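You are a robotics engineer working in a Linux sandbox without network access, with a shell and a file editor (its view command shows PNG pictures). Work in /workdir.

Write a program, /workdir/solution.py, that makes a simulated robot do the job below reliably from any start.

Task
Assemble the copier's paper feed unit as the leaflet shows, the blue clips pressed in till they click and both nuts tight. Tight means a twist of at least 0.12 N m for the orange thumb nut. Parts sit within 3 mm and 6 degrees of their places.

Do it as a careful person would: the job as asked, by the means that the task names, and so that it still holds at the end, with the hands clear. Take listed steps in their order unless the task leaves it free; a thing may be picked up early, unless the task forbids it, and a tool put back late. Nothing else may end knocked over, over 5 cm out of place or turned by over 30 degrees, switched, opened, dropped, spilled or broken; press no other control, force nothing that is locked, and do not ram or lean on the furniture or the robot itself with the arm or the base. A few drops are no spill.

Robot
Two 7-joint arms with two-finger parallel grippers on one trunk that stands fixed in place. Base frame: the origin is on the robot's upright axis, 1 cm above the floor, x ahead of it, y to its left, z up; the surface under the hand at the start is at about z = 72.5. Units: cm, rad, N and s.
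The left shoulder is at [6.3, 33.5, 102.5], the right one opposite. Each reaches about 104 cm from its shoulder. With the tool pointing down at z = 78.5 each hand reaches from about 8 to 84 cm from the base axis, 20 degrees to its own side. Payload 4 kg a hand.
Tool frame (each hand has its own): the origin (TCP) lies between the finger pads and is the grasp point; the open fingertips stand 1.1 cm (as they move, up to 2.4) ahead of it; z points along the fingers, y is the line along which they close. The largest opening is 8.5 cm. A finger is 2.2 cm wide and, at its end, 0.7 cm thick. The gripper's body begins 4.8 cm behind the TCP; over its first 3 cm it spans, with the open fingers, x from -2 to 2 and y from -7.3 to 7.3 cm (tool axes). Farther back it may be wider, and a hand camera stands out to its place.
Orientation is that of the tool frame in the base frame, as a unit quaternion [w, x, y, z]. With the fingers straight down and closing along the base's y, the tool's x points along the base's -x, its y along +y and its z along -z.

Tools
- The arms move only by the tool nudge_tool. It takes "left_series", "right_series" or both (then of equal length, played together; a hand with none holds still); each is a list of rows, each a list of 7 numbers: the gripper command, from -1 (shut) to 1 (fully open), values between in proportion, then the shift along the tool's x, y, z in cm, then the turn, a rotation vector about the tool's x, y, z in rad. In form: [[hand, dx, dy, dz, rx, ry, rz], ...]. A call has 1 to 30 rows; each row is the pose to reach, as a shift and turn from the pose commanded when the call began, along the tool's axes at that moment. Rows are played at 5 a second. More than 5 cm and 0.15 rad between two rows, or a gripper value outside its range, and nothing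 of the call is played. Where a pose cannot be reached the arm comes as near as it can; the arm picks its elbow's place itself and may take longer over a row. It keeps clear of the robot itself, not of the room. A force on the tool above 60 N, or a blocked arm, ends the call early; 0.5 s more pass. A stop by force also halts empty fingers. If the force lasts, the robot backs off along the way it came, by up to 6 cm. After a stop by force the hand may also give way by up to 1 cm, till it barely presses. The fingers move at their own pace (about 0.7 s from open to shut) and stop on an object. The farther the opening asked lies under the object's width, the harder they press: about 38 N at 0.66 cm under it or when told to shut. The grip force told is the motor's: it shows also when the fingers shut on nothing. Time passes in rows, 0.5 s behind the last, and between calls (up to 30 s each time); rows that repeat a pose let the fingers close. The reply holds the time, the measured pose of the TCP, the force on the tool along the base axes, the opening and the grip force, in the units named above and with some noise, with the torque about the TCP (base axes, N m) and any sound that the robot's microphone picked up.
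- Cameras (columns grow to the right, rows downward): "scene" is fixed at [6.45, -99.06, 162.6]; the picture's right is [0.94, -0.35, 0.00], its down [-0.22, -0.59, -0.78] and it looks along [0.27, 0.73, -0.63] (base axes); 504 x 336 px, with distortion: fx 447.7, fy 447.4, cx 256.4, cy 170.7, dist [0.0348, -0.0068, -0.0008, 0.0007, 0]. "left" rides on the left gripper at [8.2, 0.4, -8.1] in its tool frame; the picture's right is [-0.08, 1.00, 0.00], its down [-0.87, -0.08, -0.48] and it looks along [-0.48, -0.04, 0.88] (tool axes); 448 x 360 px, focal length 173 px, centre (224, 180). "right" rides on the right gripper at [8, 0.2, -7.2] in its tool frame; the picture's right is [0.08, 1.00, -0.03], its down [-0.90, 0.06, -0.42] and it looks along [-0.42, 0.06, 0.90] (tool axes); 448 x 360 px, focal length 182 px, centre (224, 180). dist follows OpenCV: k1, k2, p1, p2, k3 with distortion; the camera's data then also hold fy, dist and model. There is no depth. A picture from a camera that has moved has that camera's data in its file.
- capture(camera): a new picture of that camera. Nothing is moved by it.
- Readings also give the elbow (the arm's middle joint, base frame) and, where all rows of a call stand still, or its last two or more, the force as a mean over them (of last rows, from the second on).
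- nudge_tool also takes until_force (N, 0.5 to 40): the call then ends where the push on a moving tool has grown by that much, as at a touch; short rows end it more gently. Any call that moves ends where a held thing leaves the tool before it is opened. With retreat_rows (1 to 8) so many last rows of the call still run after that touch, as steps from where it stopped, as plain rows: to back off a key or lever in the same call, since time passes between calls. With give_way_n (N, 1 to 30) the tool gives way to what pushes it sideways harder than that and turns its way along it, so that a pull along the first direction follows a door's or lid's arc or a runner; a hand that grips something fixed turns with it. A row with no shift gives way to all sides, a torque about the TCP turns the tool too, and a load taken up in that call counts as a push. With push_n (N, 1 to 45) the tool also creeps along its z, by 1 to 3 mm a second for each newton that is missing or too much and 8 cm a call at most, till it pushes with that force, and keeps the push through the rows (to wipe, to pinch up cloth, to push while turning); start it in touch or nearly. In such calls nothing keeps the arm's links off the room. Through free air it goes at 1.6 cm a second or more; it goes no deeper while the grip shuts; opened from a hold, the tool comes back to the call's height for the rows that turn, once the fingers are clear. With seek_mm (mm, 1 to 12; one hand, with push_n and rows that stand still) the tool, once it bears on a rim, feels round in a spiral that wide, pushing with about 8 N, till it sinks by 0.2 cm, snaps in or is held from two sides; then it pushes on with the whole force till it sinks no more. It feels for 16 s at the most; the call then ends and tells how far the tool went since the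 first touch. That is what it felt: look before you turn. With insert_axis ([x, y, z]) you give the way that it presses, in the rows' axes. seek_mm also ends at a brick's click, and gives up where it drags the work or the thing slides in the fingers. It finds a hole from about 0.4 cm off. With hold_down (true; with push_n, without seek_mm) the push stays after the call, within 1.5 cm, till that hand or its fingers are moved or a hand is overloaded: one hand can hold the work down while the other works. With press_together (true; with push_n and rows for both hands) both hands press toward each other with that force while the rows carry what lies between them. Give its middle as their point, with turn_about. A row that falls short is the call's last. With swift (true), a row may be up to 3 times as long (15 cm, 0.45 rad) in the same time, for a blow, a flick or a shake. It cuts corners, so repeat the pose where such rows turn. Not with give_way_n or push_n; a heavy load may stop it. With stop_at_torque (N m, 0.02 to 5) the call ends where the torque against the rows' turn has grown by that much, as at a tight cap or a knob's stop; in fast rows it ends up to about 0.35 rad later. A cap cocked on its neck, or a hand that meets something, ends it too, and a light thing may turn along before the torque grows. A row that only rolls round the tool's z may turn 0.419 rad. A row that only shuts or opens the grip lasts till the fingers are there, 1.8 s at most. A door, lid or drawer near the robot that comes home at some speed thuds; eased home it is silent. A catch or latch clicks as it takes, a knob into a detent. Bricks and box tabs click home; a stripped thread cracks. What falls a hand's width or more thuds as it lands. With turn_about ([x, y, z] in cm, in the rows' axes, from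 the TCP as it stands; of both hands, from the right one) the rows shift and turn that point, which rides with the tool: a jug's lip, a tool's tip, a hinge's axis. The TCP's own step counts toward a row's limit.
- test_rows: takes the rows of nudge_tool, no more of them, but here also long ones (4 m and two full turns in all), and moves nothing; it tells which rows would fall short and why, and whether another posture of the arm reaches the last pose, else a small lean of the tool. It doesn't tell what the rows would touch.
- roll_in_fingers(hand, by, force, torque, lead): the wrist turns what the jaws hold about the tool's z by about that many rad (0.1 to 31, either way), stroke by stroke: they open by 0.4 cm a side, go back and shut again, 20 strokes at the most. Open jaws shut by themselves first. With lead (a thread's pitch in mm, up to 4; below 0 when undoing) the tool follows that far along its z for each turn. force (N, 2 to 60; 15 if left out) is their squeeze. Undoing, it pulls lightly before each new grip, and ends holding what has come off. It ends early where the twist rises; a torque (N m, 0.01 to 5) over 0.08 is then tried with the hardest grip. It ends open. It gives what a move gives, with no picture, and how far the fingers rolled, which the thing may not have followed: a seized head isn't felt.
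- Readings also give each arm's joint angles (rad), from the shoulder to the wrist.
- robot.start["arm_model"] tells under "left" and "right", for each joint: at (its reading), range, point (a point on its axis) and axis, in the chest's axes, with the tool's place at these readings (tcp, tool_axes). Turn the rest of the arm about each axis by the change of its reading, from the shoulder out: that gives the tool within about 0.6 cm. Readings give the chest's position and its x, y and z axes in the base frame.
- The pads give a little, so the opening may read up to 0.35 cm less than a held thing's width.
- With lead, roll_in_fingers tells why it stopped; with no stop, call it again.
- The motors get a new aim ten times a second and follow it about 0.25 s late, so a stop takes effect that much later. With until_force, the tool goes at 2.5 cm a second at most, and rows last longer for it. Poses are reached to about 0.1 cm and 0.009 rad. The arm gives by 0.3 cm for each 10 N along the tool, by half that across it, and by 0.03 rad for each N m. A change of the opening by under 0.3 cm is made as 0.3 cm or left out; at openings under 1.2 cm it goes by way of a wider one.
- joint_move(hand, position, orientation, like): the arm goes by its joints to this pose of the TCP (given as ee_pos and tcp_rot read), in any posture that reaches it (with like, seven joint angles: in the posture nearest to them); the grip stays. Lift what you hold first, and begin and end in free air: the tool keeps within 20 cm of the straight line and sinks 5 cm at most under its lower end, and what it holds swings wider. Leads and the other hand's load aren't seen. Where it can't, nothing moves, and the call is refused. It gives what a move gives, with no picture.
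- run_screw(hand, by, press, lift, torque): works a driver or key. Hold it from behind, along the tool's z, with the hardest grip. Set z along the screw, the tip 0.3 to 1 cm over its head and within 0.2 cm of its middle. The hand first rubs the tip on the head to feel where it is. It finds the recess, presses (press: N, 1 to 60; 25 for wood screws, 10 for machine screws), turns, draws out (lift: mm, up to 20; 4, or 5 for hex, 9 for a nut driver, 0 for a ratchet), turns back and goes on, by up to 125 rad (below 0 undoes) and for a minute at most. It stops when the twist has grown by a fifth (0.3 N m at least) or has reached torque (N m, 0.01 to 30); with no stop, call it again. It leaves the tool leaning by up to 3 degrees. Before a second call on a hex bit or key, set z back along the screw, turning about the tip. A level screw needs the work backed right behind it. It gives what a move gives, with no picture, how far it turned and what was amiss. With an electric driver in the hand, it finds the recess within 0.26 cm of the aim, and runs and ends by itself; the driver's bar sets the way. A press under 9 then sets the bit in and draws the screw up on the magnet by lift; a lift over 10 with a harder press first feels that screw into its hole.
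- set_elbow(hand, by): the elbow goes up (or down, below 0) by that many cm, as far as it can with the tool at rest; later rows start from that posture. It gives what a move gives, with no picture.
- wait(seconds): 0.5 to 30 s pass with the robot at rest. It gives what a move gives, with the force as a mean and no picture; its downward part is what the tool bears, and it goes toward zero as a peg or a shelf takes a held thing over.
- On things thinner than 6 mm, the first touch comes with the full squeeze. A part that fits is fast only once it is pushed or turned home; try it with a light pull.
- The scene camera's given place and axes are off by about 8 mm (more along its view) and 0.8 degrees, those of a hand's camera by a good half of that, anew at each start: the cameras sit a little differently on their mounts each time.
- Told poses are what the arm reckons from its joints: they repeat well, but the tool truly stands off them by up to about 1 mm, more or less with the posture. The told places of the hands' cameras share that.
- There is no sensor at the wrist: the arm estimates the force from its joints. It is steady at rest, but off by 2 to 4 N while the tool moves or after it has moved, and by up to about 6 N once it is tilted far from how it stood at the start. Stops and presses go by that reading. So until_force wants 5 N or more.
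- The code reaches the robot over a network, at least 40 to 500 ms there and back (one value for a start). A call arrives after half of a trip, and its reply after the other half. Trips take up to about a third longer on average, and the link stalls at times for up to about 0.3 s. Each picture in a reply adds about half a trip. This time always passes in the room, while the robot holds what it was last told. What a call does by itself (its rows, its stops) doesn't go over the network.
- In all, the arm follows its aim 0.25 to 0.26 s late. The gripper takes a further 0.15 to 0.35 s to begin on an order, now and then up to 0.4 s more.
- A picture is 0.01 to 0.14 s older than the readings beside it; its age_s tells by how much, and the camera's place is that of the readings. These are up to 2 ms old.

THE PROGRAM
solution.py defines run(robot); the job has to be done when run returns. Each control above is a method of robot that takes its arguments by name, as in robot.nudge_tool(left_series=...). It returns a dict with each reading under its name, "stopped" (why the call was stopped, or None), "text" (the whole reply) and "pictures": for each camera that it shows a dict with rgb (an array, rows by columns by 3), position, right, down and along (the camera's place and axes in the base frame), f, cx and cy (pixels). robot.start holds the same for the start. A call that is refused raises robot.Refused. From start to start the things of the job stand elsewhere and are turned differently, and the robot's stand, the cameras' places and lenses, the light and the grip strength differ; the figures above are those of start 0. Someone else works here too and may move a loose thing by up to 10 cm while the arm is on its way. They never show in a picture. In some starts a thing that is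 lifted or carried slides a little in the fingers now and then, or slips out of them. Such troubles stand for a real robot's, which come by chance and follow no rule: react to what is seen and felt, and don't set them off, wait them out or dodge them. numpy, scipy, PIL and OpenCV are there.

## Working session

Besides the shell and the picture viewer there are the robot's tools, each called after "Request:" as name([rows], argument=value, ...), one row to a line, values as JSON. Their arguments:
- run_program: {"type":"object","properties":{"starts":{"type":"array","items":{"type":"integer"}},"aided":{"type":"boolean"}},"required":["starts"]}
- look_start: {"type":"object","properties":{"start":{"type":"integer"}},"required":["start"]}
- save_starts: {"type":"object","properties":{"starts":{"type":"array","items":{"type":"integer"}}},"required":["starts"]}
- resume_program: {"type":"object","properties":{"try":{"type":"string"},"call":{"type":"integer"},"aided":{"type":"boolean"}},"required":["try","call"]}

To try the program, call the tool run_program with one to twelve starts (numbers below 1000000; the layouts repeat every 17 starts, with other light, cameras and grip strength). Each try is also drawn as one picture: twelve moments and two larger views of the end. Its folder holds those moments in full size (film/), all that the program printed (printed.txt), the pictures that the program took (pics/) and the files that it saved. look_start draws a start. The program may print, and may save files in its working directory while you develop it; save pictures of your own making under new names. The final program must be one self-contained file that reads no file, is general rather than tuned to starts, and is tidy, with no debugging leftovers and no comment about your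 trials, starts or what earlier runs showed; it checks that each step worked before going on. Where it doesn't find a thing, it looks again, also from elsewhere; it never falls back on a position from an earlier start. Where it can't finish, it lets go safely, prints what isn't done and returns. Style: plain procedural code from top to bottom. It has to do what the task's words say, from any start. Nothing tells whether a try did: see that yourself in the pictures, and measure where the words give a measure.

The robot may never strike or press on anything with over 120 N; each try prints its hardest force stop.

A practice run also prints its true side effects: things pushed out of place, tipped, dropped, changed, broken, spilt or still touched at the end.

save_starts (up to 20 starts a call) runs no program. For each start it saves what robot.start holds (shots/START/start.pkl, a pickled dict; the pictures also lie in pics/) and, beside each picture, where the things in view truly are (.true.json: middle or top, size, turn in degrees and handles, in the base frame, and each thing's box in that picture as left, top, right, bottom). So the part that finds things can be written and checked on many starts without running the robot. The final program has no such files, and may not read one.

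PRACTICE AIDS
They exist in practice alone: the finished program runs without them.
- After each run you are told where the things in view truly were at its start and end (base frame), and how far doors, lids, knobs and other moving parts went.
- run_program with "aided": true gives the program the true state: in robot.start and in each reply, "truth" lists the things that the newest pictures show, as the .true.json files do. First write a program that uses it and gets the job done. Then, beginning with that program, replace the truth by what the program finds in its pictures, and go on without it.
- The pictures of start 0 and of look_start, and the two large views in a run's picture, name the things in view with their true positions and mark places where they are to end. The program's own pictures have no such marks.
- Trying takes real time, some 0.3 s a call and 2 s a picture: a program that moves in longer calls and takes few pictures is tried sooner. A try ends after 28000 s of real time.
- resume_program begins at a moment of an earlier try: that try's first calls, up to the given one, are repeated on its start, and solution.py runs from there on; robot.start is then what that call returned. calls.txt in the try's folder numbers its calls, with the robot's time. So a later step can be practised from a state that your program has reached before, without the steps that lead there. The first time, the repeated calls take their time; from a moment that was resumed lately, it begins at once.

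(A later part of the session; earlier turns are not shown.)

```bash
cd /workdir && cat build.sh && wc -l src/* dev/*.py
```

```text
#!/bin/bash
# build.sh [extra dev files]
cd /workdir; cat src/s*.py "$@" > solution.py; python -m py_compile solution.py && wc -l solution.py
   265 src/s1_geom.py
   220 src/s2_see.py
   263 src/s3_move.py
   255 src/s4_find.py
   131 src/s5_plan.py
   237 src/s6_job.py
    49 dev/base0.py
    53 dev/dbg.py
    22 dev/e1.py
    48 dev/e2.py
    31 dev/e3.py
    22 dev/e4.py
   125 dev/eng0.py
    16 dev/fit_fing.py
    45 dev/fit_frame.py
    36 dev/fit_parts.py
    30 dev/fit_parts2.py
    49 dev/lib.py
    13 dev/show.py
    13 dev/t_find.py
    10 dev/t_hand.py
    12 dev/t_mosaic.py
    13 dev/t_plan.py
    13 dev/t_start.py
    23 dev/x1.py
     8 dev/x2.py
     6 dev/x3.py
    16 dev/x4.py
  2024 total
```

```bash
cd /workdir && cat src/s1_geom.py src/s2_see.py
```

```text
"""Assembles the copier's paper feed unit. Units: cm, rad, N. Poses are 4 x 4 matrices.

The frame's own axes: x to the robot's right, y away from the robot, z up from the board.
"""
from itertools import islice, product
from types import SimpleNamespace as Record

import cv2
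import numpy as np
from numpy.linalg import inv, norm
from scipy.spatial.transform import Rotation

X, Y, Z = np.eye(3)
DOWN = np.diag([-1.0, 1.0, -1.0, 1.0])
job = Record()


# ---------------------------------------------------------------- poses

def unit(v):
    return v / np.maximum(norm(v, axis=-1, keepdims=True), 1e-12)


def shift(v):
    pose = np.eye(4)
    pose[:3, 3] = v
    return pose


def turn(v):
    pose = np.eye(4)
    pose[:3, :3] = cv2.Rodrigues(np.array(v, float))[0]
    return pose


def nudged(x):
    return shift(x[:3]) @ turn(x[3:6])


def at(pose):
    return pose[:3, 3].copy()


def attitude(pose):
    return shift(-at(pose)) @ pose


def turned(pose, v):
    """The pose turned about base axes through its own origin."""
    return shift(at(pose)) @ turn(v) @ attitude(pose)


def turn_of(pose):
    return Rotation.from_matrix(pose[:3, :3]).as_rotvec()


def swing(a, b):
    """The shortest turn that takes direction a to direction b."""
    return unit(np.cross(a, b)) * np.arctan2(norm(np.cross(a, b)), a @ b)


def heading(v):
    return np.arctan2(v[1], v[0])


def apply(pose, points):
    return np.asarray(points, float) @ pose[:3, :3].T + pose[:3, 3]


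def grid(*axes):
    return np.stack(np.meshgrid(*axes, indexing="ij"), -1).reshape(-1, len(axes)).astype(float)


def span(half, step):
    return np.arange(-round(half / step), round(half / step) + 1) * step


# ---------------------------------------------------------------- shapes

def prism(colour, corners, low, high, axis=2):
    """A convex solid: its planes, and its edges as (start, end, one face's normal, the other's)."""
    corners = np.asarray(corners, float)
    low, high = sorted((low, high))

    def lift(flat, height):
        return np.roll(np.c_[flat, np.full(len(flat), height)], axis + 1, 1)

    along = np.roll(corners, -1, 0) - corners
    side = lift(unit(along[:, ::-1] * [1, -1]), 0.0)
    side *= np.sign(side[0] @ lift(corners - corners.mean(0), 0.0)[0])
    up, foot, top = lift(0 * corners, 1.0), lift(corners, low), lift(corners, high)
    edges = [(foot, np.roll(foot, -1, 0), side, -up), (top, np.roll(top, -1, 0), side, up),
             (foot, top, side, np.roll(side, 1, 0))]
    return Record(colour=colour, normals=np.r_[side, up[:1], -up[:1]], offsets=np.r_[(side * foot).sum(1), high, -low],
                  edges=np.vstack([np.stack(e, 1) for e in edges]))


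def box(colour, x0, x1, y0, y1, z0, z1):
    return prism(colour, [(x0, y0), (x1, y0), (x1, y1), (x0, y1)], z0, z1)


def slab(colour, x, y, z0, z1):
    return box(colour, -x, x, -y, y, z0, z1)


def rod(colour, radius, low, high, axis=2, centre=(0, 0), sides=24):
    angle = np.arange(sides) * 2 * np.pi / sides
    return prism(colour, centre + radius * np.c_[np.cos(angle), np.sin(angle)], low, high, axis)


def hole(radius, face, centre=(0, 0)):
    return rod("hole", radius, face * 1.01, face * 1.02, centre=centre, sides=16)


def outside(shape, points):
    """How far each point lies outside the shape; below zero inside."""
    return np.maximum.reduceat(points @ shape.normals.T - shape.offsets, shape.first, axis=1).min(1)


def blocked(shape, points, eye, margin=-0.003):
    """Whether the shape cuts the line of sight from each point to the eye."""
    height = points @ shape.normals.T - shape.offsets - margin
    rate = (eye - points) @ shape.normals.T + 1e-12
    cut = -height / rate
    enter = np.maximum.reduceat(np.where(rate < 0, cut, 0), shape.first, axis=1)
    leave = np.minimum.reduceat(np.where(rate > 0, cut, 1), shape.first, axis=1)
    return (enter < leave).any(1)


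def make_shape(solids, gap, scale=1.0):
    """Joins solids and sets points along the edges of the whole."""
    shape = Record(normals=np.vstack([s.normals for s in solids]),
                   offsets=scale * np.concatenate([s.offsets for s in solids]),
                   first=np.cumsum([0] + [len(s.offsets) for s in solids[:-1]]))
    start, end, one, other = np.vstack([s.edges for s in solids]).transpose(1, 0, 2)
    length = norm(end - start, axis=1)
    count = np.maximum(1, np.round(length / gap)).astype(int)
    edge = np.repeat(np.arange(len(count)), count)
    share = np.concatenate([(np.arange(c) + 0.5) / c for c in count])[:, None]
    points = scale * (start[edge] * (1 - share) + end[edge] * share)
    filled = sum(outside(shape, points + 0.004 * (a * one[edge] + b * other[edge])) < 0
                 for a, b in ((1, 1), (1, -1), (-1, 1)))
    real = filled % 2 == 0
    edge = edge[real]
    shape.points, shape.hollow, shape.one, shape.other = points[real], filled[real] == 2, one[edge], other[edge]
    shape.steps = scale * ((end - start) / count[:, None])[edge]
    shape.smooth = (shape.one * shape.other).sum(1) > 0.8
    shape.colours = np.repeat([s.colour for s in solids], [len(s.edges) for s in solids])[edge]
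    shape.corners = scale * np.unique(start, axis=0)
    shape.low, shape.high = shape.corners.min(0), shape.corners.max(0)
    shape.by_colour = {}
    for colour in {s.colour for s in solids}:
        same = [s for s in solids if s.colour == colour]
        shape.by_colour[colour] = shape if len(same) == len(solids) else make_shape(same, 10, scale)
    return shape


SIDES = (-1, 1)
WALL_X, WALL_TOP, SLOT_Y, SLOT_FLOOR, STUD_X, POST_TOP, STUD_TOP = 9.5, 4.8, 2.4, 2.4, 6.8, 5.45, 6.7
SLOTS = [(a * WALL_X, b * SLOT_Y) for a in SIDES for b in SIDES]
SEATS = {  # where the parts go, in the leaflet's order
    "spring": [(0, -SLOT_Y, 1.2)],
    "pad": [(0, -SLOT_Y, 2.1)],
    "bearing": [(x, y, 3.3) for x, y in SLOTS],
    "green shaft": [(0, -SLOT_Y, 3.8)],
    "black shaft": [(0, SLOT_Y, 3.8)],
    "clip": [(x, y, 5.22) for x, y in SLOTS],
    "guide": [(0, 0, 6.03)],
    "nut": [(a * STUD_X, 0, 6.6) for a in SIDES],
}
LONG, ROUND = ("green shaft", "black shaft", "guide"), ("spring", "nut")


def frame_solids():
    solids = [slab("steel", 12.8, 5.2, 0, 0.6), rod("black", 0.34, 0.6, 1.4, centre=(0, -SLOT_Y), sides=12)]
    for a in SIDES:
        wall = a * (WALL_X - 0.4), a * (WALL_X + 0.4)
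        solids += [box("black", *wall, -4.8, 4.8, 0.6, SLOT_FLOOR),
                   box("black", *wall, -1.54, 1.54, SLOT_FLOOR, WALL_TOP),
                   box("black", a * 2.05, a * 2.4, -SLOT_Y - 1.3, -SLOT_Y + 1.3, 0.6, 2.3),
                   rod("steel", 0.52, 0.6, POST_TOP, centre=(a * STUD_X, 0), sides=6),
                   rod("steel", 0.25, POST_TOP, STUD_TOP, centre=(a * STUD_X, 0), sides=12)]
        for b in SIDES:
            solids += [box("black", *wall, b * 3.26, b * 4.8, SLOT_FLOOR, WALL_TOP),
                       box("black", a * 1.51, a * 2.05, b * 0.95 - SLOT_Y, b * 1.3 - SLOT_Y, 0.6, 2.3)]
    return solids


def fixture_solids():
    """The wooden blocks, rests and strips on the board."""
    solids = [box("wood", -4.2, -3.8, -11.2, -10.8, 0, 0.9), box("wood", 2.8, 5.2, -11.6, -10.4, 0, 0.8)]
    solids += [box("wood", x - 0.5, x + 0.5, 0.6, 3.2, 0, 0.9) for x in (-29.2, -19.6)]
    for a in SIDES:
        solids += [box("wood", -6, 6, a * 5.2, a * 5.9, 0, 0.5), box("wood", a * 12.8, a * 13.6, -3, 3, 0, 0.5)]
        solids += [box("wood", a * (x - 0.4), a * (x + 0.4), 8.2, 10.8, 0, 3.2) for x in (19.5, 34)]
        solids += [box("wood", a * (x - 0.7), a * (x + 0.7), y - 0.25, y + 0.25, 0, 0.5)
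                   for x in (18.5, 24) for y in (-3.8, -6.25)]
    return solids


def room_solids():
    """The board, the table and the leaflet on its stand."""
    return [box("wood", -40, 40, -18.4, 15.5, -3, 0), slab("wood", 90, 60, -30, -0.6),
            prism("white", [(18, -1), (38.5, 29), (48, -1)], -26.5, 26.5, 0)]


def shaft_solids(colour, rollers):
    solids = [rod("steel", 0.4, -10.75, 11.7, 0, sides=16), rod("white", 2.35, 10.75, 11.35, 0, sides=32)]
    solids += [rod("steel", 0.65, a * 8.3, a * 8.65, 0, sides=16) for a in SIDES]
    return solids + [rod(colour, 1.29, low, high, 0) for low, high in rollers]


def part_solids():
    bearing = [slab("white", 0.46, 0.8, -0.9, 0.1)]
    for a in SIDES:
        bearing += [box("white", -0.46, 0.46, a * 0.445, a * 0.8, 0.1, 0.9),
                    box("white", a * 0.46, a * 0.755, -1.1, 1.1, -0.9, 0.1)]
        bearing += [box("white", a * 0.46, a * 0.755, b * 0.445, b * 1.1, 0.1, 0.9) for b in SIDES]
    return {
        "spring": [rod("steel", 0.66, -0.6, 0.6), hole(0.48, 0.6), hole(0.48, -0.6)],
        "pad": [slab("black", 2.0, 0.9, -0.3, 0.2), slab("cork", 1.8, 0.8, 0.2, 0.3)],
        "bearing": bearing,
        "green shaft": shaft_solids("green", [(-1.68, 1.68)]),
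        "black shaft": shaft_solids("black", [(-5.33, -3.08), (3.08, 5.33)]),
        "clip": [slab("blue", 0.68, 1.5, -0.42, -0.06), slab("blue", 0.57, 0.88, -0.06, 0.96),
                 slab("blue", 0.36, 0.78, -0.96, -0.42)],
        "guide": [slab("grey", 8.2, 1.5, -0.58, -0.17), slab("grey", 3.98, 0.19, -0.17, 0.58)]
                 + [hole(0.27, -0.16, (a * STUD_X, 0)) for a in SIDES],
        "nut": [rod("orange", 0.99, -0.25, 0.74, sides=32), rod("orange", 0.65, -0.74, -0.25),
                hole(0.28, 0.74), hole(0.28, -0.74)],
    }


def fingertip(opening):
    """How far the fingertips stand ahead of the TCP."""
    return np.sqrt(5.75 ** 2 - (opening / 2 - 0.57) ** 2) - 3.3


def finger_solids(opening):
    tip, inner = fingertip(opening), opening / 2
    return [box("black", -1.07, 0.9, a * inner, a * (inner + 0.75), tip - 3.75, tip - 0.05) for a in SIDES]


def hand_solids(opening):
    tip, inner = fingertip(opening), opening / 2
    solids = [box("black", -2.0, 2.0, -3.8, 3.8, -10.3, -5.0), rod("black", 4.0, -14, -9.5, sides=12)]
    for a in SIDES:
        def side(corners, half):
            return prism("black", np.array(corners) * [a, 1], -half, half, 0)
        solids += [box("black", -1.1, 1.1, a * inner, a * (inner + 0.8), tip - 3.75, tip),
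                   box("black", -0.8, 0.8, a * (inner + 0.8), a * (inner + 1.45), tip - 3.75, tip - 1.2),
                   side([(inner + 0.1, tip - 3.75), (inner + 1.4, tip - 3.2), (inner + 3.2, tip - 4.7),
                         (7.0, -5.8 - 0.65 * inner), (3.0, -9.0), (inner + 0.1, tip - 5.0)], 1.35),
                   side([(inner + 0.15, tip - 3.85), (inner + 1.35, tip - 3.85), (2.0, -7.8), (0.6, -7.8)], 1.95)]
    return solids


def arm_solids(opening, lens):
    """The gripper with its camera and the wrist behind it."""
    return hand_solids(opening) + [
        box("black", -5.3, -2, -2, 2, -12, -8.2), box("white", 0, 8, -4.6, 4.6, -18, -12.5),
        box("black", 3, lens[0] + 2.4, lens[1] - 1.6, lens[1] + 1.6, -12.5, lens[2] + 0.3),
        rod("white", 5.0, -36, -13, sides=8)]


# ---------------------------------------------------------------- pictures

BARE_BOARD = np.array([p for p in grid(span(34, 2), span(14, 1) - 1.5, [0]) if abs(p[0]) > 14 or abs(p[1]) > 7])


def make_view(arm, picture):
    """A picture with the tool's pose and the maps that shapes are matched against."""
    tool = told_pose(picture) @ inv(arm.told_mount)
    opening = round(max(job.reply[arm.name + "_gripper_width"], 0.0), 2)
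    image = cv2.GaussianBlur(np.asarray(picture["rgb"], np.float32), (0, 0), 0.5) * arm.balance
    return Record(arm=arm, tool=tool, opening=opening, image=image, f=picture["f"], maps={},
                  centre=np.array([picture["cx"], picture["cy"]]) - 0.5, hand=make_shape(hand_solids(opening), 10))


def told_pose(picture):
    u, _, vt = np.linalg.svd(np.array([picture["right"], picture["down"], picture["along"]]).T)
    pose = shift(picture["position"])
    pose[:3, :3] = u @ vt
    return pose


def snap(arm):
    return make_view(arm, job.robot.capture(camera=arm.name)["pictures"][arm.name])


def camera(view):
    return view.tool @ view.arm.mount


def pixels(view, seen):
    """Where points given in the camera's axes show in the picture."""
    return seen[..., :2] / np.maximum(seen[..., 2:], 0.5) * view.f + view.centre


def in_sight(view, seen, margin=0.1):
    """Which of these points lie in the picture and are not behind the gripper."""
    good = (seen[:, 2] > 2) & (np.abs(pixels(view, seen) - view.centre) < view.centre - 3).all(1)
    good[good] = ~blocked(view.hand, apply(view.arm.mount, seen[good]), at(view.arm.mount), margin)
    return good


def sample(image, uv, mode=cv2.INTER_LINEAR):
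    return cv2.remap(image, uv.astype(np.float32), None, mode, borderMode=cv2.BORDER_REPLICATE)


def ramp(value, low, high):
    return np.clip((value - low) / (high - low), 0, 1)


def on_board(view, image):
    """The image's values where it shows the board."""
    seen = apply(inv(camera(view)) @ job.frame.pose, BARE_BOARD)
    return np.append(sample(image, pixels(view, seen)[None])[0][in_sight(view, seen)], np.median(image[:180:4, ::4]))


def likeness(view, colour):
    """How much each pixel looks like a colour, from 0 to 1; None for colours that tell nothing."""
    if colour not in view.maps:
        r, g, b = view.image.transpose(2, 0, 1) + 10
        level = np.median(g[:180:4, ::4])
        if colour == "black":
            like = ramp(np.maximum(r, b) / level, 0.75, 0.3)
        elif colour == "hole":
            like = ramp(g / level, 1.0, 0.3)
        elif colour == "blue":
            like = ramp((b - r) / (b + r), 0.08, 0.3)
        elif colour == "green":
            like = ramp((g - np.maximum(r, b)) / g, 0.04, 0.2)
        elif colour == "orange":
            like = ramp((r - g) / (r + g), 0.04, 0.2) * ramp((r - b) / (r + b), 0.2, 0.45)
        elif colour == "glint":
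            contrast = cv2.morphologyEx(np.log(b), cv2.MORPH_GRADIENT, np.ones((7, 7)))
            like = likeness(view, "pale") * ramp(contrast, 0.2, 0.45)
        elif colour == "warm":
            like = ramp((r - b) / (r + b), 0.17, 0.27)
        elif colour == "pale":
            tint = cv2.GaussianBlur((b - r) / (b + r), (0, 0), 0.8)
            like = ramp(tint - np.median(on_board(view, tint)), 0.025, 0.07) * ramp(tint, 0.25, 0.15)
        else:
            like = None
        view.maps[colour] = like
    return view.maps[colour]


def outline(shape, view, placed, screens=()):
    """The edge points of a shape, placed in the camera's axes, that the picture shows."""
    eye = at(inv(placed))
    sight = unit(eye - shape.points)
    one, other = (sight * shape.one).sum(1), (sight * shape.other).sum(1)
    i = np.flatnonzero(np.where(shape.smooth, one * other < 0, (one > 0) | (other > 0) | shape.hollow))
    i = i[in_sight(view, apply(placed, shape.points[i]))]
    i = i[~blocked(shape, shape.points[i], eye)]
    for screen in screens:
        to_screen = inv(screen.pose) @ camera(view)
        i = i[~blocked(screen.shape, apply(to_screen @ placed, shape.points[i]), at(to_screen), 0.1)]
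    points, out = shape.points[i], unit(shape.one[i] + shape.other[i])
    uv = pixels(view, apply(placed, points))
    along = pixels(view, apply(placed, points + shape.steps[i])) - uv
    normal = unit(along[:, ::-1] * [1, -1])
    normal[((pixels(view, apply(placed, points + 0.01 * out)) - uv) * normal).sum(1) < 0] *= -1
    rim = one[i] * other[i] < 0
    for colour, same in shape.by_colour.items():
        k = rim & (shape.colours[i] == colour)
        rim[k] = ~blocked(same, eye + 5 * (points[k] + 0.05 * out[k] - eye), eye)
    return Record(points=points, uv=uv, normal=normal, length=norm(along, axis=1), rim=rim, colours=shape.colours[i])


def select(edge, keep):
    return Record(**{name: value[keep] for name, value in vars(edge).items()})


def find_edges(view, edge, reach):
    """For each edge point: how far along its normal the picture has an edge, and how clear that is."""
    steps = span(reach + 1, 0.5)
    lines = edge.uv[:, None] + steps[:, None] * edge.normal[:, None]
    aside = 0.8 * edge.normal[:, None, ::-1] * [1, -1]
    profile = sum(sample(view.image, lines + k * aside, cv2.INTER_CUBIC) for k in (-1, 0, 1)) / 3
    slope = norm(profile[:, 2:] - profile[:, :-2], axis=2) / np.sqrt(3)
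    merit = slope[:, 1:-1] * ((slope[:, 1:-1] >= slope[:, 2:]) & (slope[:, 1:-1] > slope[:, :-2]))
    for colour in set(edge.colours[edge.rim]):
        if likeness(view, colour) is not None:
            k = edge.rim & (edge.colours == colour)
            inner, outer = (sample(likeness(view, colour), lines[k, 2:-2] + d * edge.normal[k, None]) for d in (-1.3, 1.3))
            merit[k] *= ramp(inner - outer, 0, 0.2)
    best = (np.sqrt(merit) * np.exp(-0.5 * (steps[2:-2] / reach) ** 2)).argmax(1)
    rows = np.arange(len(best))
    a, b, c = (slope[rows, best + k] for k in range(3))
    peak = np.clip(0.25 * (a - c) / np.minimum(a - 2 * b + c, -1e-6), -0.25, 0.25)
    glare = 0.09 * np.sign((profile[rows, best + 3] - profile[rows, best + 1]).sum(1))
    return steps[best + 2] + peak + glare, ramp(merit[rows, best], 2, 20)


def adjust(sights, place, spread, reaches, x=None):
    """Finds the numbers x that lay outlines on the pictures' edges.

    sights: (view, function that gives the outline of a placed shape); place(x): the placing for each sight;
    spread: how far each number is expected to lie from zero. Also gives the share of edge points that agree.
    """
    x = np.zeros(len(spread)) if x is None else x
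    prior = np.asarray(spread, float) ** -2
    agree = np.zeros(len(sights))
    for reach in reaches:
        placed = np.array(place(x))
        change = np.array([(np.array(place(x + 1e-5 * e)) - placed)[:, :3] / 1e-5 for e in np.eye(len(x))])
        rows = []
        for k, (view, trace) in enumerate(sights):
            edge = trace(view, placed[k])
            if len(edge.uv):
                miss, clear = find_edges(view, edge, reach)
                seen = apply(placed[k], edge.points)
                pull = np.c_[edge.normal, -(edge.normal * seen[:, :2]).sum(1) / seen[:, 2]] * view.f / seen[:, 2:]
                lever = pull[:, :, None] * np.c_[edge.points, np.ones(len(seen))][:, None]
                rows.append((lever.reshape(-1, 12) @ change[:, k].reshape(-1, 12).T, miss,
                             clear * np.minimum(edge.length, 2), np.full(len(miss), k)))
        if not rows:
            break
        slope, miss, weight, owner = (np.concatenate(column) for column in zip(*rows))
        step = np.zeros(len(x))
        for width in max(0.3, reach / 5) * np.array([4, 2, 1.5, 1, 1, 1]):
            w = 2 * weight / (1 + ((miss - slope @ step) / width) ** 2)
            step = np.linalg.solve(slope.T @ (slope * w[:, None]) + np.diag(prior), slope.T @ (w * miss) - prior * x)
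        x = x + step
        fits = (np.abs(miss - slope @ step) < 0.7) & (weight > 0.1)
        agree = np.bincount(owner, fits, len(sights)) / np.maximum(np.bincount(owner, None, len(sights)), 20)
    return x, agree


# ---------------------------------------------------------------- the cameras and the frame

def finger_outline(view, placed):
    bare = Record(**{**vars(view), "hand": make_shape(hand_solids(view.opening)[:1], 10)})
    edge = outline(make_shape(finger_solids(view.opening), 0.1), bare, placed)
    free = (edge.points[:, 2] > fingertip(view.opening) - 0.6) | (np.abs(edge.points[:, 1]) < view.opening / 2 + 0.01)
    return select(edge, edge.rim & free)


def frame_outline(view, placed, screens=()):
    edge = outline(job.frame.shape, view, placed, screens)
    return select(edge, edge.rim & (edge.colours == "black"))


def mount_from_fingers(view):
    """Corrects the camera's place on the hand by where the fingers show in its picture."""
    arm = view.arm
    edge = finger_outline(view, inv(arm.mount))
    offsets = grid(span(0.9, 0.1), span(0.9, 0.1), span(3.6, 0.15))
    uv = pixels(view, apply(inv(arm.mount), edge.points) - offsets[:, None])
    shade = np.log(cv2.GaussianBlur(view.image.mean(2), (0, 0), 1.0) + 30)
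    score = np.minimum(sample(shade, uv + 2 * edge.normal) - sample(shade, uv - 2 * edge.normal), 0.5).mean(1)
    rough = arm.mount @ shift(offsets[score.argmax()])
    x, agree = adjust([(view, finger_outline)], lambda x: [inv(rough @ shift(x))], [0.3] * 3, [3, 2, 1.5])
    if agree[0] > 0.6:
        arm.mount = rough @ shift(x)
    return agree[0]


def spot_frame(view, height):
    """Finds the frame in a picture from afar, by its black walls and brackets; None if it isn't there."""
    dark = np.r_[grid([-9.2, 9.2], span(4, 1), [1.5]), grid([-9.2, 9.2], [-3.9, -0.8, 0.8, 3.9], [3.7]),
                 grid([-2.1, 2.1], [-3.2, -2.6, -2.0, -1.4], [1.4])]
    light = np.r_[grid(span(4, 2), [1.5, 3.5], [0.6]), grid([-9.2, 9.2], [-7.5, 8.5], [0]),
                  grid([-14.5, 14.5, -4.6, 4.6], [-3.5, -1.5], [0.6])]
    shade = cv2.GaussianBlur(likeness(view, "black"), (0, 0), 1.2)
    spots = grid(np.arange(25, 90, 0.6), span(36, 0.6), [height])
    spots = spots[in_sight(view, apply(inv(camera(view)), spots), 1.0)]
    guesses = []
    for yaw in -np.pi / 2 + span(0.56, 0.07):
        a, b = (sample(shade, pixels(view, apply(inv(camera(view)), apply(turn(Z * yaw), p) + spots[:, None]))).mean(1)
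                for p in (dark, light))
        guesses.append(((a - b).max(), yaw, (a - b).argmax()))
    found = []
    for _, yaw, spot in sorted(guesses)[-3:]:
        def pose(x):
            return shift(spots[spot] + x[:3]) @ turn(Z * (yaw + x[3]))
        x, agree = adjust([(view, frame_outline)], lambda x: [inv(camera(view)) @ pose(x)], [1, 1, 2, 0.1],
                          [6, 5, 4, 3, 2, 1.5])
        found.append((agree[0], pose(x)))
    return max(found, key=lambda f: f[0])
```

```bash
cd /workdir && cat src/s3_move.py
```

```text
# ---------------------------------------------------------------- moving

WRIST_RANGE = 25.0, 73.0


class Setback(Exception):
    """A step did not work and has to be tried anew."""


def reading(arm, name):
    return np.array(job.reply[arm.name + "_" + name], float)


def measured(arm):
    pose = shift(reading(arm, "ee_pos"))
    pose[:3, :3] = Rotation.from_quat(np.roll(reading(arm, "tcp_rot"), -1)).as_matrix()
    return pose


def wrist(arm, pose):
    """Where the wrist stands from the shoulder."""
    return apply(pose, -30.9 * Z) - arm.shoulder


def split(arm, pose):
    """Position, lean and yaw of the tool. The yaw is counted so that no path crosses the wrist's stop."""
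    lean, stop = swing(-Z, pose[:3, 2]), heading(wrist(arm, pose))
    return np.r_[at(pose), lean, stop - (stop - heading((turn(-lean) @ pose @ DOWN)[:3, 0])) % (2 * np.pi)]


def eased(arm, pose):
    """The pose, moved level where the wrist would be too near the shoulder or too far from it."""
    out = wrist(arm, pose)
    near, far = np.sqrt(np.maximum(np.square(WRIST_RANGE) - out[2] ** 2, 0))
    return shift(unit(out * [1, 1, 0]) * (np.clip(norm(out[:2]), near, far) - norm(out[:2]))) @ pose


def path(arm, corners, step=4.5, turn_step=0.14, start=None):
    """Poses at most a step apart that lead through the corners."""
    poses, corners = [], [split(arm, pose) for pose in [arm.pose if start is None else start] + corners]
    for a, b in zip(corners, corners[1:]):
        least = int(max(norm(b[:3] - a[:3]) / step, abs(b[6] - a[6]) / turn_step)) + 1
        for count in range(least, least + 60):
            leg = [nudged(x) @ turn(Z * x[6]) @ DOWN for x in np.linspace(a, b, count + 1)]
            leg[1:-1] = [eased(arm, pose) for pose in leg[1:-1]]
            moves = inv(leg[:-1]) @ leg[1:]
            if all(norm(at(move)) <= step and np.trace(move) >= 2 + 2 * np.cos(turn_step) for move in moves):
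                break
        poses += leg[1:]
    return poses


def series(arm, poses):
    grip = float(np.clip(arm.opening / 4.25 - 1, -1, 1))
    steps = inv(arm.pose) @ np.array(poses)
    return {arm.name + "_series": [[grip, *at(step).tolist(), *turn_of(step).tolist()] for step in steps]}


def play(arm, poses, **options):
    """Moves the tool through the poses and tells whether it got to the last one."""
    for first in range(0, len(poses), 21):
        batch = poses[first:first + 21]
        job.reply = job.robot.nudge_tool(**series(arm, batch), **options)
        job.sounds += str(job.reply.get("heard") or "")
        stopped, error = job.reply["stopped"] or "", inv(batch[-1]) @ measured(arm)
        reached = not stopped and norm(at(error)) < 0.4 and norm(turn_of(error)) < 0.04
        if "row's line" in stopped and len(batch) > 1:
            way = unit(at(batch[-1]) - at(batch[-2]))
            arm.pose = shift(way * (way @ (at(measured(arm)) - at(batch[-1])))) @ batch[-1]
        elif reached and "push_n" not in options:
            arm.pose = batch[-1] @ nudged(0.25 * np.r_[at(error), turn_of(error)] * (norm(at(error)) < 0.15))
        else:
            arm.pose = measured(arm)
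        if arm.held and reading(arm, "gripper_width") < arm.width - 0.25:
            raise Setback(f"the {arm.held.kind} slipped")
        if not reached:
            return False
    return True


def glide(arm, goal, step=4.5, **options):
    return play(arm, path(arm, [goal], step), **options)


def set_opening(arm, opening):
    arm.opening = opening
    play(arm, [arm.pose] * 2)
    return float(reading(arm, "gripper_width"))


def gap_between(shape, pose, thing):
    """About how far a placed shape is from a thing, up to 2 cm."""
    gap = 2.0
    for a, b, across in ((shape, thing.shape, inv(thing.pose) @ pose), (thing.shape, shape, inv(pose) @ thing.pose)):
        points = apply(across, a.points)
        points = points[((points > b.low - 2) & (points < b.high + 2)).all(1)]
        gap = min(gap, outside(b, points).min()) if len(points) else gap
    return gap


def fits(shape, pose, margin, but=None):
    """Whether a placed shape keeps clear of everything; loose things and fixtures get more room."""
    return all(gap_between(shape, pose, thing) > margin + 0.15 * (thing.seat is None)
               for thing in [job.room, job.frame, job.fixtures] + job.parts if thing is not but)


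def hand_fits(arm, pose, opening, margin, but=None):
    opening = round(opening, 1)
    if opening not in arm.shapes:
        arm.shapes[opening] = make_shape(arm_solids(opening, at(arm.told_mount)), 0.8)
        arm.shapes[opening].points = np.r_[arm.shapes[opening].points, arm.shapes[opening].corners]
    return fits(arm.shapes[opening], pose, margin, but or arm.held)


def route(arm, start, goal):
    """The corners of the way to a pose: up, across as low as is clear, and down."""
    for level in job.frame.pose[2, 3] + np.array([6, 8, 10, 12, 14, 18, 22]):
        corners = [eased(arm, shift(Z * max(0, level - pose[2, 3])) @ pose) for pose in (start, goal)]
        if all(hand_fits(arm, pose, arm.width if arm.held else arm.opening, 0.7)
               and (not arm.held or fits(arm.held.shape, pose @ arm.in_hand, 0.7, arm.held))
               for pose in path(arm, corners[1:], 2, start=corners[0])):
            break
    return [pose for pose, end in zip(corners, (start, goal)) if pose[2, 3] > end[2, 3]] + [goal]


def twist(arm, pose):
    """How far the wrist is rolled from the middle of its range."""
    return abs(heading(wrist(arm, pose)) - split(arm, pose)[6] - np.pi)


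def in_range(arm, pose):
    return WRIST_RANGE[0] + 0.3 < norm(wrist(arm, pose)) < WRIST_RANGE[1] - 0.3 and twist(arm, pose) < 2.9


def reachable(arm, corners):
    try:
        return "fall short" not in job.robot.test_rows(**series(arm, path(arm, corners, 40, 1.3)))["text"]
    except job.robot.Refused:
        return False


def travel(arm, goal):
    if not play(arm, path(arm, route(arm, arm.pose, goal))):
        raise Setback(f"the {arm.name} hand fell short")


def try_travel(arm, goal):
    corners = in_range(arm, goal) and route(arm, arm.pose, goal)
    return corners and reachable(arm, corners) and play(arm, path(arm, corners))


def unwind(arm):
    """Rolls the wrist away from its stop."""
    model = job.robot.start["arm_model"][arm.name]
    way = -np.sign(reading(arm, "joint angles")[6] * np.dot(model["axis"][6], model["tool_axes"][2]))
    play(arm, [arm.pose @ turn(Z * way * angle) for angle in (0.3, 0.6)])


def park(arm):
    if norm(at(arm.pose) - at(arm.home)) > 1:
        play(arm, path(arm, route(arm, arm.pose, arm.home)))


def make_room(arm):
    for other in job.arms:
        if other is not arm:
            park(other)


def viewpoint(arm, target, yaw, lean, distance, aside=0.0):
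    """The tool's pose from which its camera sees the target clear of the fingers."""
    sight = unit(np.array([-0.3, aside, 0.95]))
    return shift(target) @ turn(Z * yaw) @ DOWN @ turn(-Y * lean) @ shift(-at(arm.mount) - distance * sight)


# ---------------------------------------------------------------- calibration

def set_frame(pose, scale):
    job.scale = scale
    job.frame = Record(pose=pose, seat=pose, shape=make_shape(frame_solids(), 0.25, scale))
    job.room = Record(pose=pose, seat=pose, shape=make_shape(room_solids(), 4, scale))
    job.fixtures = Record(pose=pose, seat=None, shape=make_shape(fixture_solids(), 0.5, scale))


def fit_frame(arm, views, spread, reaches):
    """Fits the camera's mount and the frame's pose and size to pictures taken from several sides."""
    mount, pose = arm.mount, job.frame.pose

    def frame_pose(x):
        return pose @ shift(x[6:9]) @ turn(Z * x[9])

    def place(x):
        to_camera, sized = inv(mount @ nudged(x)), frame_pose(x) @ np.diag([1 + x[10]] * 3 + [1])
        return [to_camera] + [to_camera @ inv(view.tool) @ shift(slack) @ sized
                              for view, slack in zip(views, x[11:].reshape(-1, 3))]

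    x, agree = adjust([(views[0], finger_outline)] + [(view, frame_outline) for view in views], place,
                      [0.2, 0.2, 0.3] + [0.015] * 3 + spread + [0.02] * 3 * len(views), reaches)
    arm.mount = mount @ nudged(x)
    set_frame(frame_pose(x), job.scale * (1 + x[10]))
    return agree[1:]


def white_balance(views):
    """The gains that make the frame's steel plate grey."""
    tints = []
    for view in views:
        seen = apply(inv(camera(view)) @ job.frame.pose, grid(span(4, 0.5), 1.8 + span(2, 0.5), [0.6]))
        colours = sample(view.image, pixels(view, seen)[None])[0][in_sight(view, seen)]
        tints += [c.mean() / c for c in colours if 40 < c.min() and c.max() < 235]
    return np.median(tints, 0).astype(np.float32) if tints else np.ones(3, np.float32)


def calibrate(arm, spread):
    """Looks at the frame from all sides; tells whether the pictures agree with it."""
    make_room(arm)
    views = []
    for yaw, lean, distance in ((0, 0.05, 25), (0, 0.35, 24), (0.8, 0.1, 21), (1.57, 0.25, 23), (3.14, -0.3, 22),
                                (3.14, 0.1, 23), (4.7, -0.05, 22)):
        if try_travel(arm, viewpoint(arm, at(job.frame.pose) + 2 * Z, arm.side * yaw, lean, distance)):
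            views.append(snap(arm))
            fit_frame(arm, views, spread, [10, 8, 6, 4, 3, 2])
    if len(views) < 3:
        return False
    arm.balance = arm.balance * white_balance(views)
    return np.median(fit_frame(arm, views, spread, [2, 1.5, 1.5])) > 0.6


def set_up(robot):
    job.robot, job.reply, job.arms, job.parts = robot, robot.start, [], []
    job.sounds, job.setbacks, job.trouble = "", 0, "it took too many moves"
    for name, side in (("right", -1), ("left", 1)):
        arm = Record(name=name, side=side, opening=8.5, balance=np.ones(3, np.float32), held=None, shapes={})
        arm.pose = measured(arm)
        arm.mount = arm.told_mount = inv(arm.pose) @ told_pose(robot.start["pictures"][name])
        arm.shoulder = (np.array(robot.start["arm_model"][name]["point"][1]) @ robot.start["chest axes"]
                        + robot.start["chest position"])
        arm.home = shift([arm.shoulder[0] + 38, side * 50, arm.pose[2, 3] - 4]) @ turn(Z * np.pi) @ DOWN
        job.arms.append(arm)
    set_frame(shift([-40, 0, 80]), 0.96)


def find_frame():
    """Finds the frame, and by it learns how both hand cameras sit."""
    right, left = job.arms
    for arm in (left, right):
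        view = snap(arm)
        mount_from_fingers(view)
        unwind(arm)
    for x, y in ((55, -5), (45, 10), (65, 10), (45, -20), (65, -20), (55, 0)):
        agree, pose = spot_frame(view, 74.0)
        if agree > 0.55:
            set_frame(pose, 0.96)
            if calibrate(right, [1, 1, 1, 0.05, 0.04]) and calibrate(left, [0.1, 0.1, 0.1, 0.005, 0.001]):
                job.shapes = {kind: make_shape(solids, 0.25 if kind in LONG else 0.14, job.scale)
                              for kind, solids in part_solids().items()}
                return True
        make_room(right)
        try_travel(right, viewpoint(right, [x, y, 74], -np.pi / 2, 0, 32))
        view = snap(right)
    return False
```

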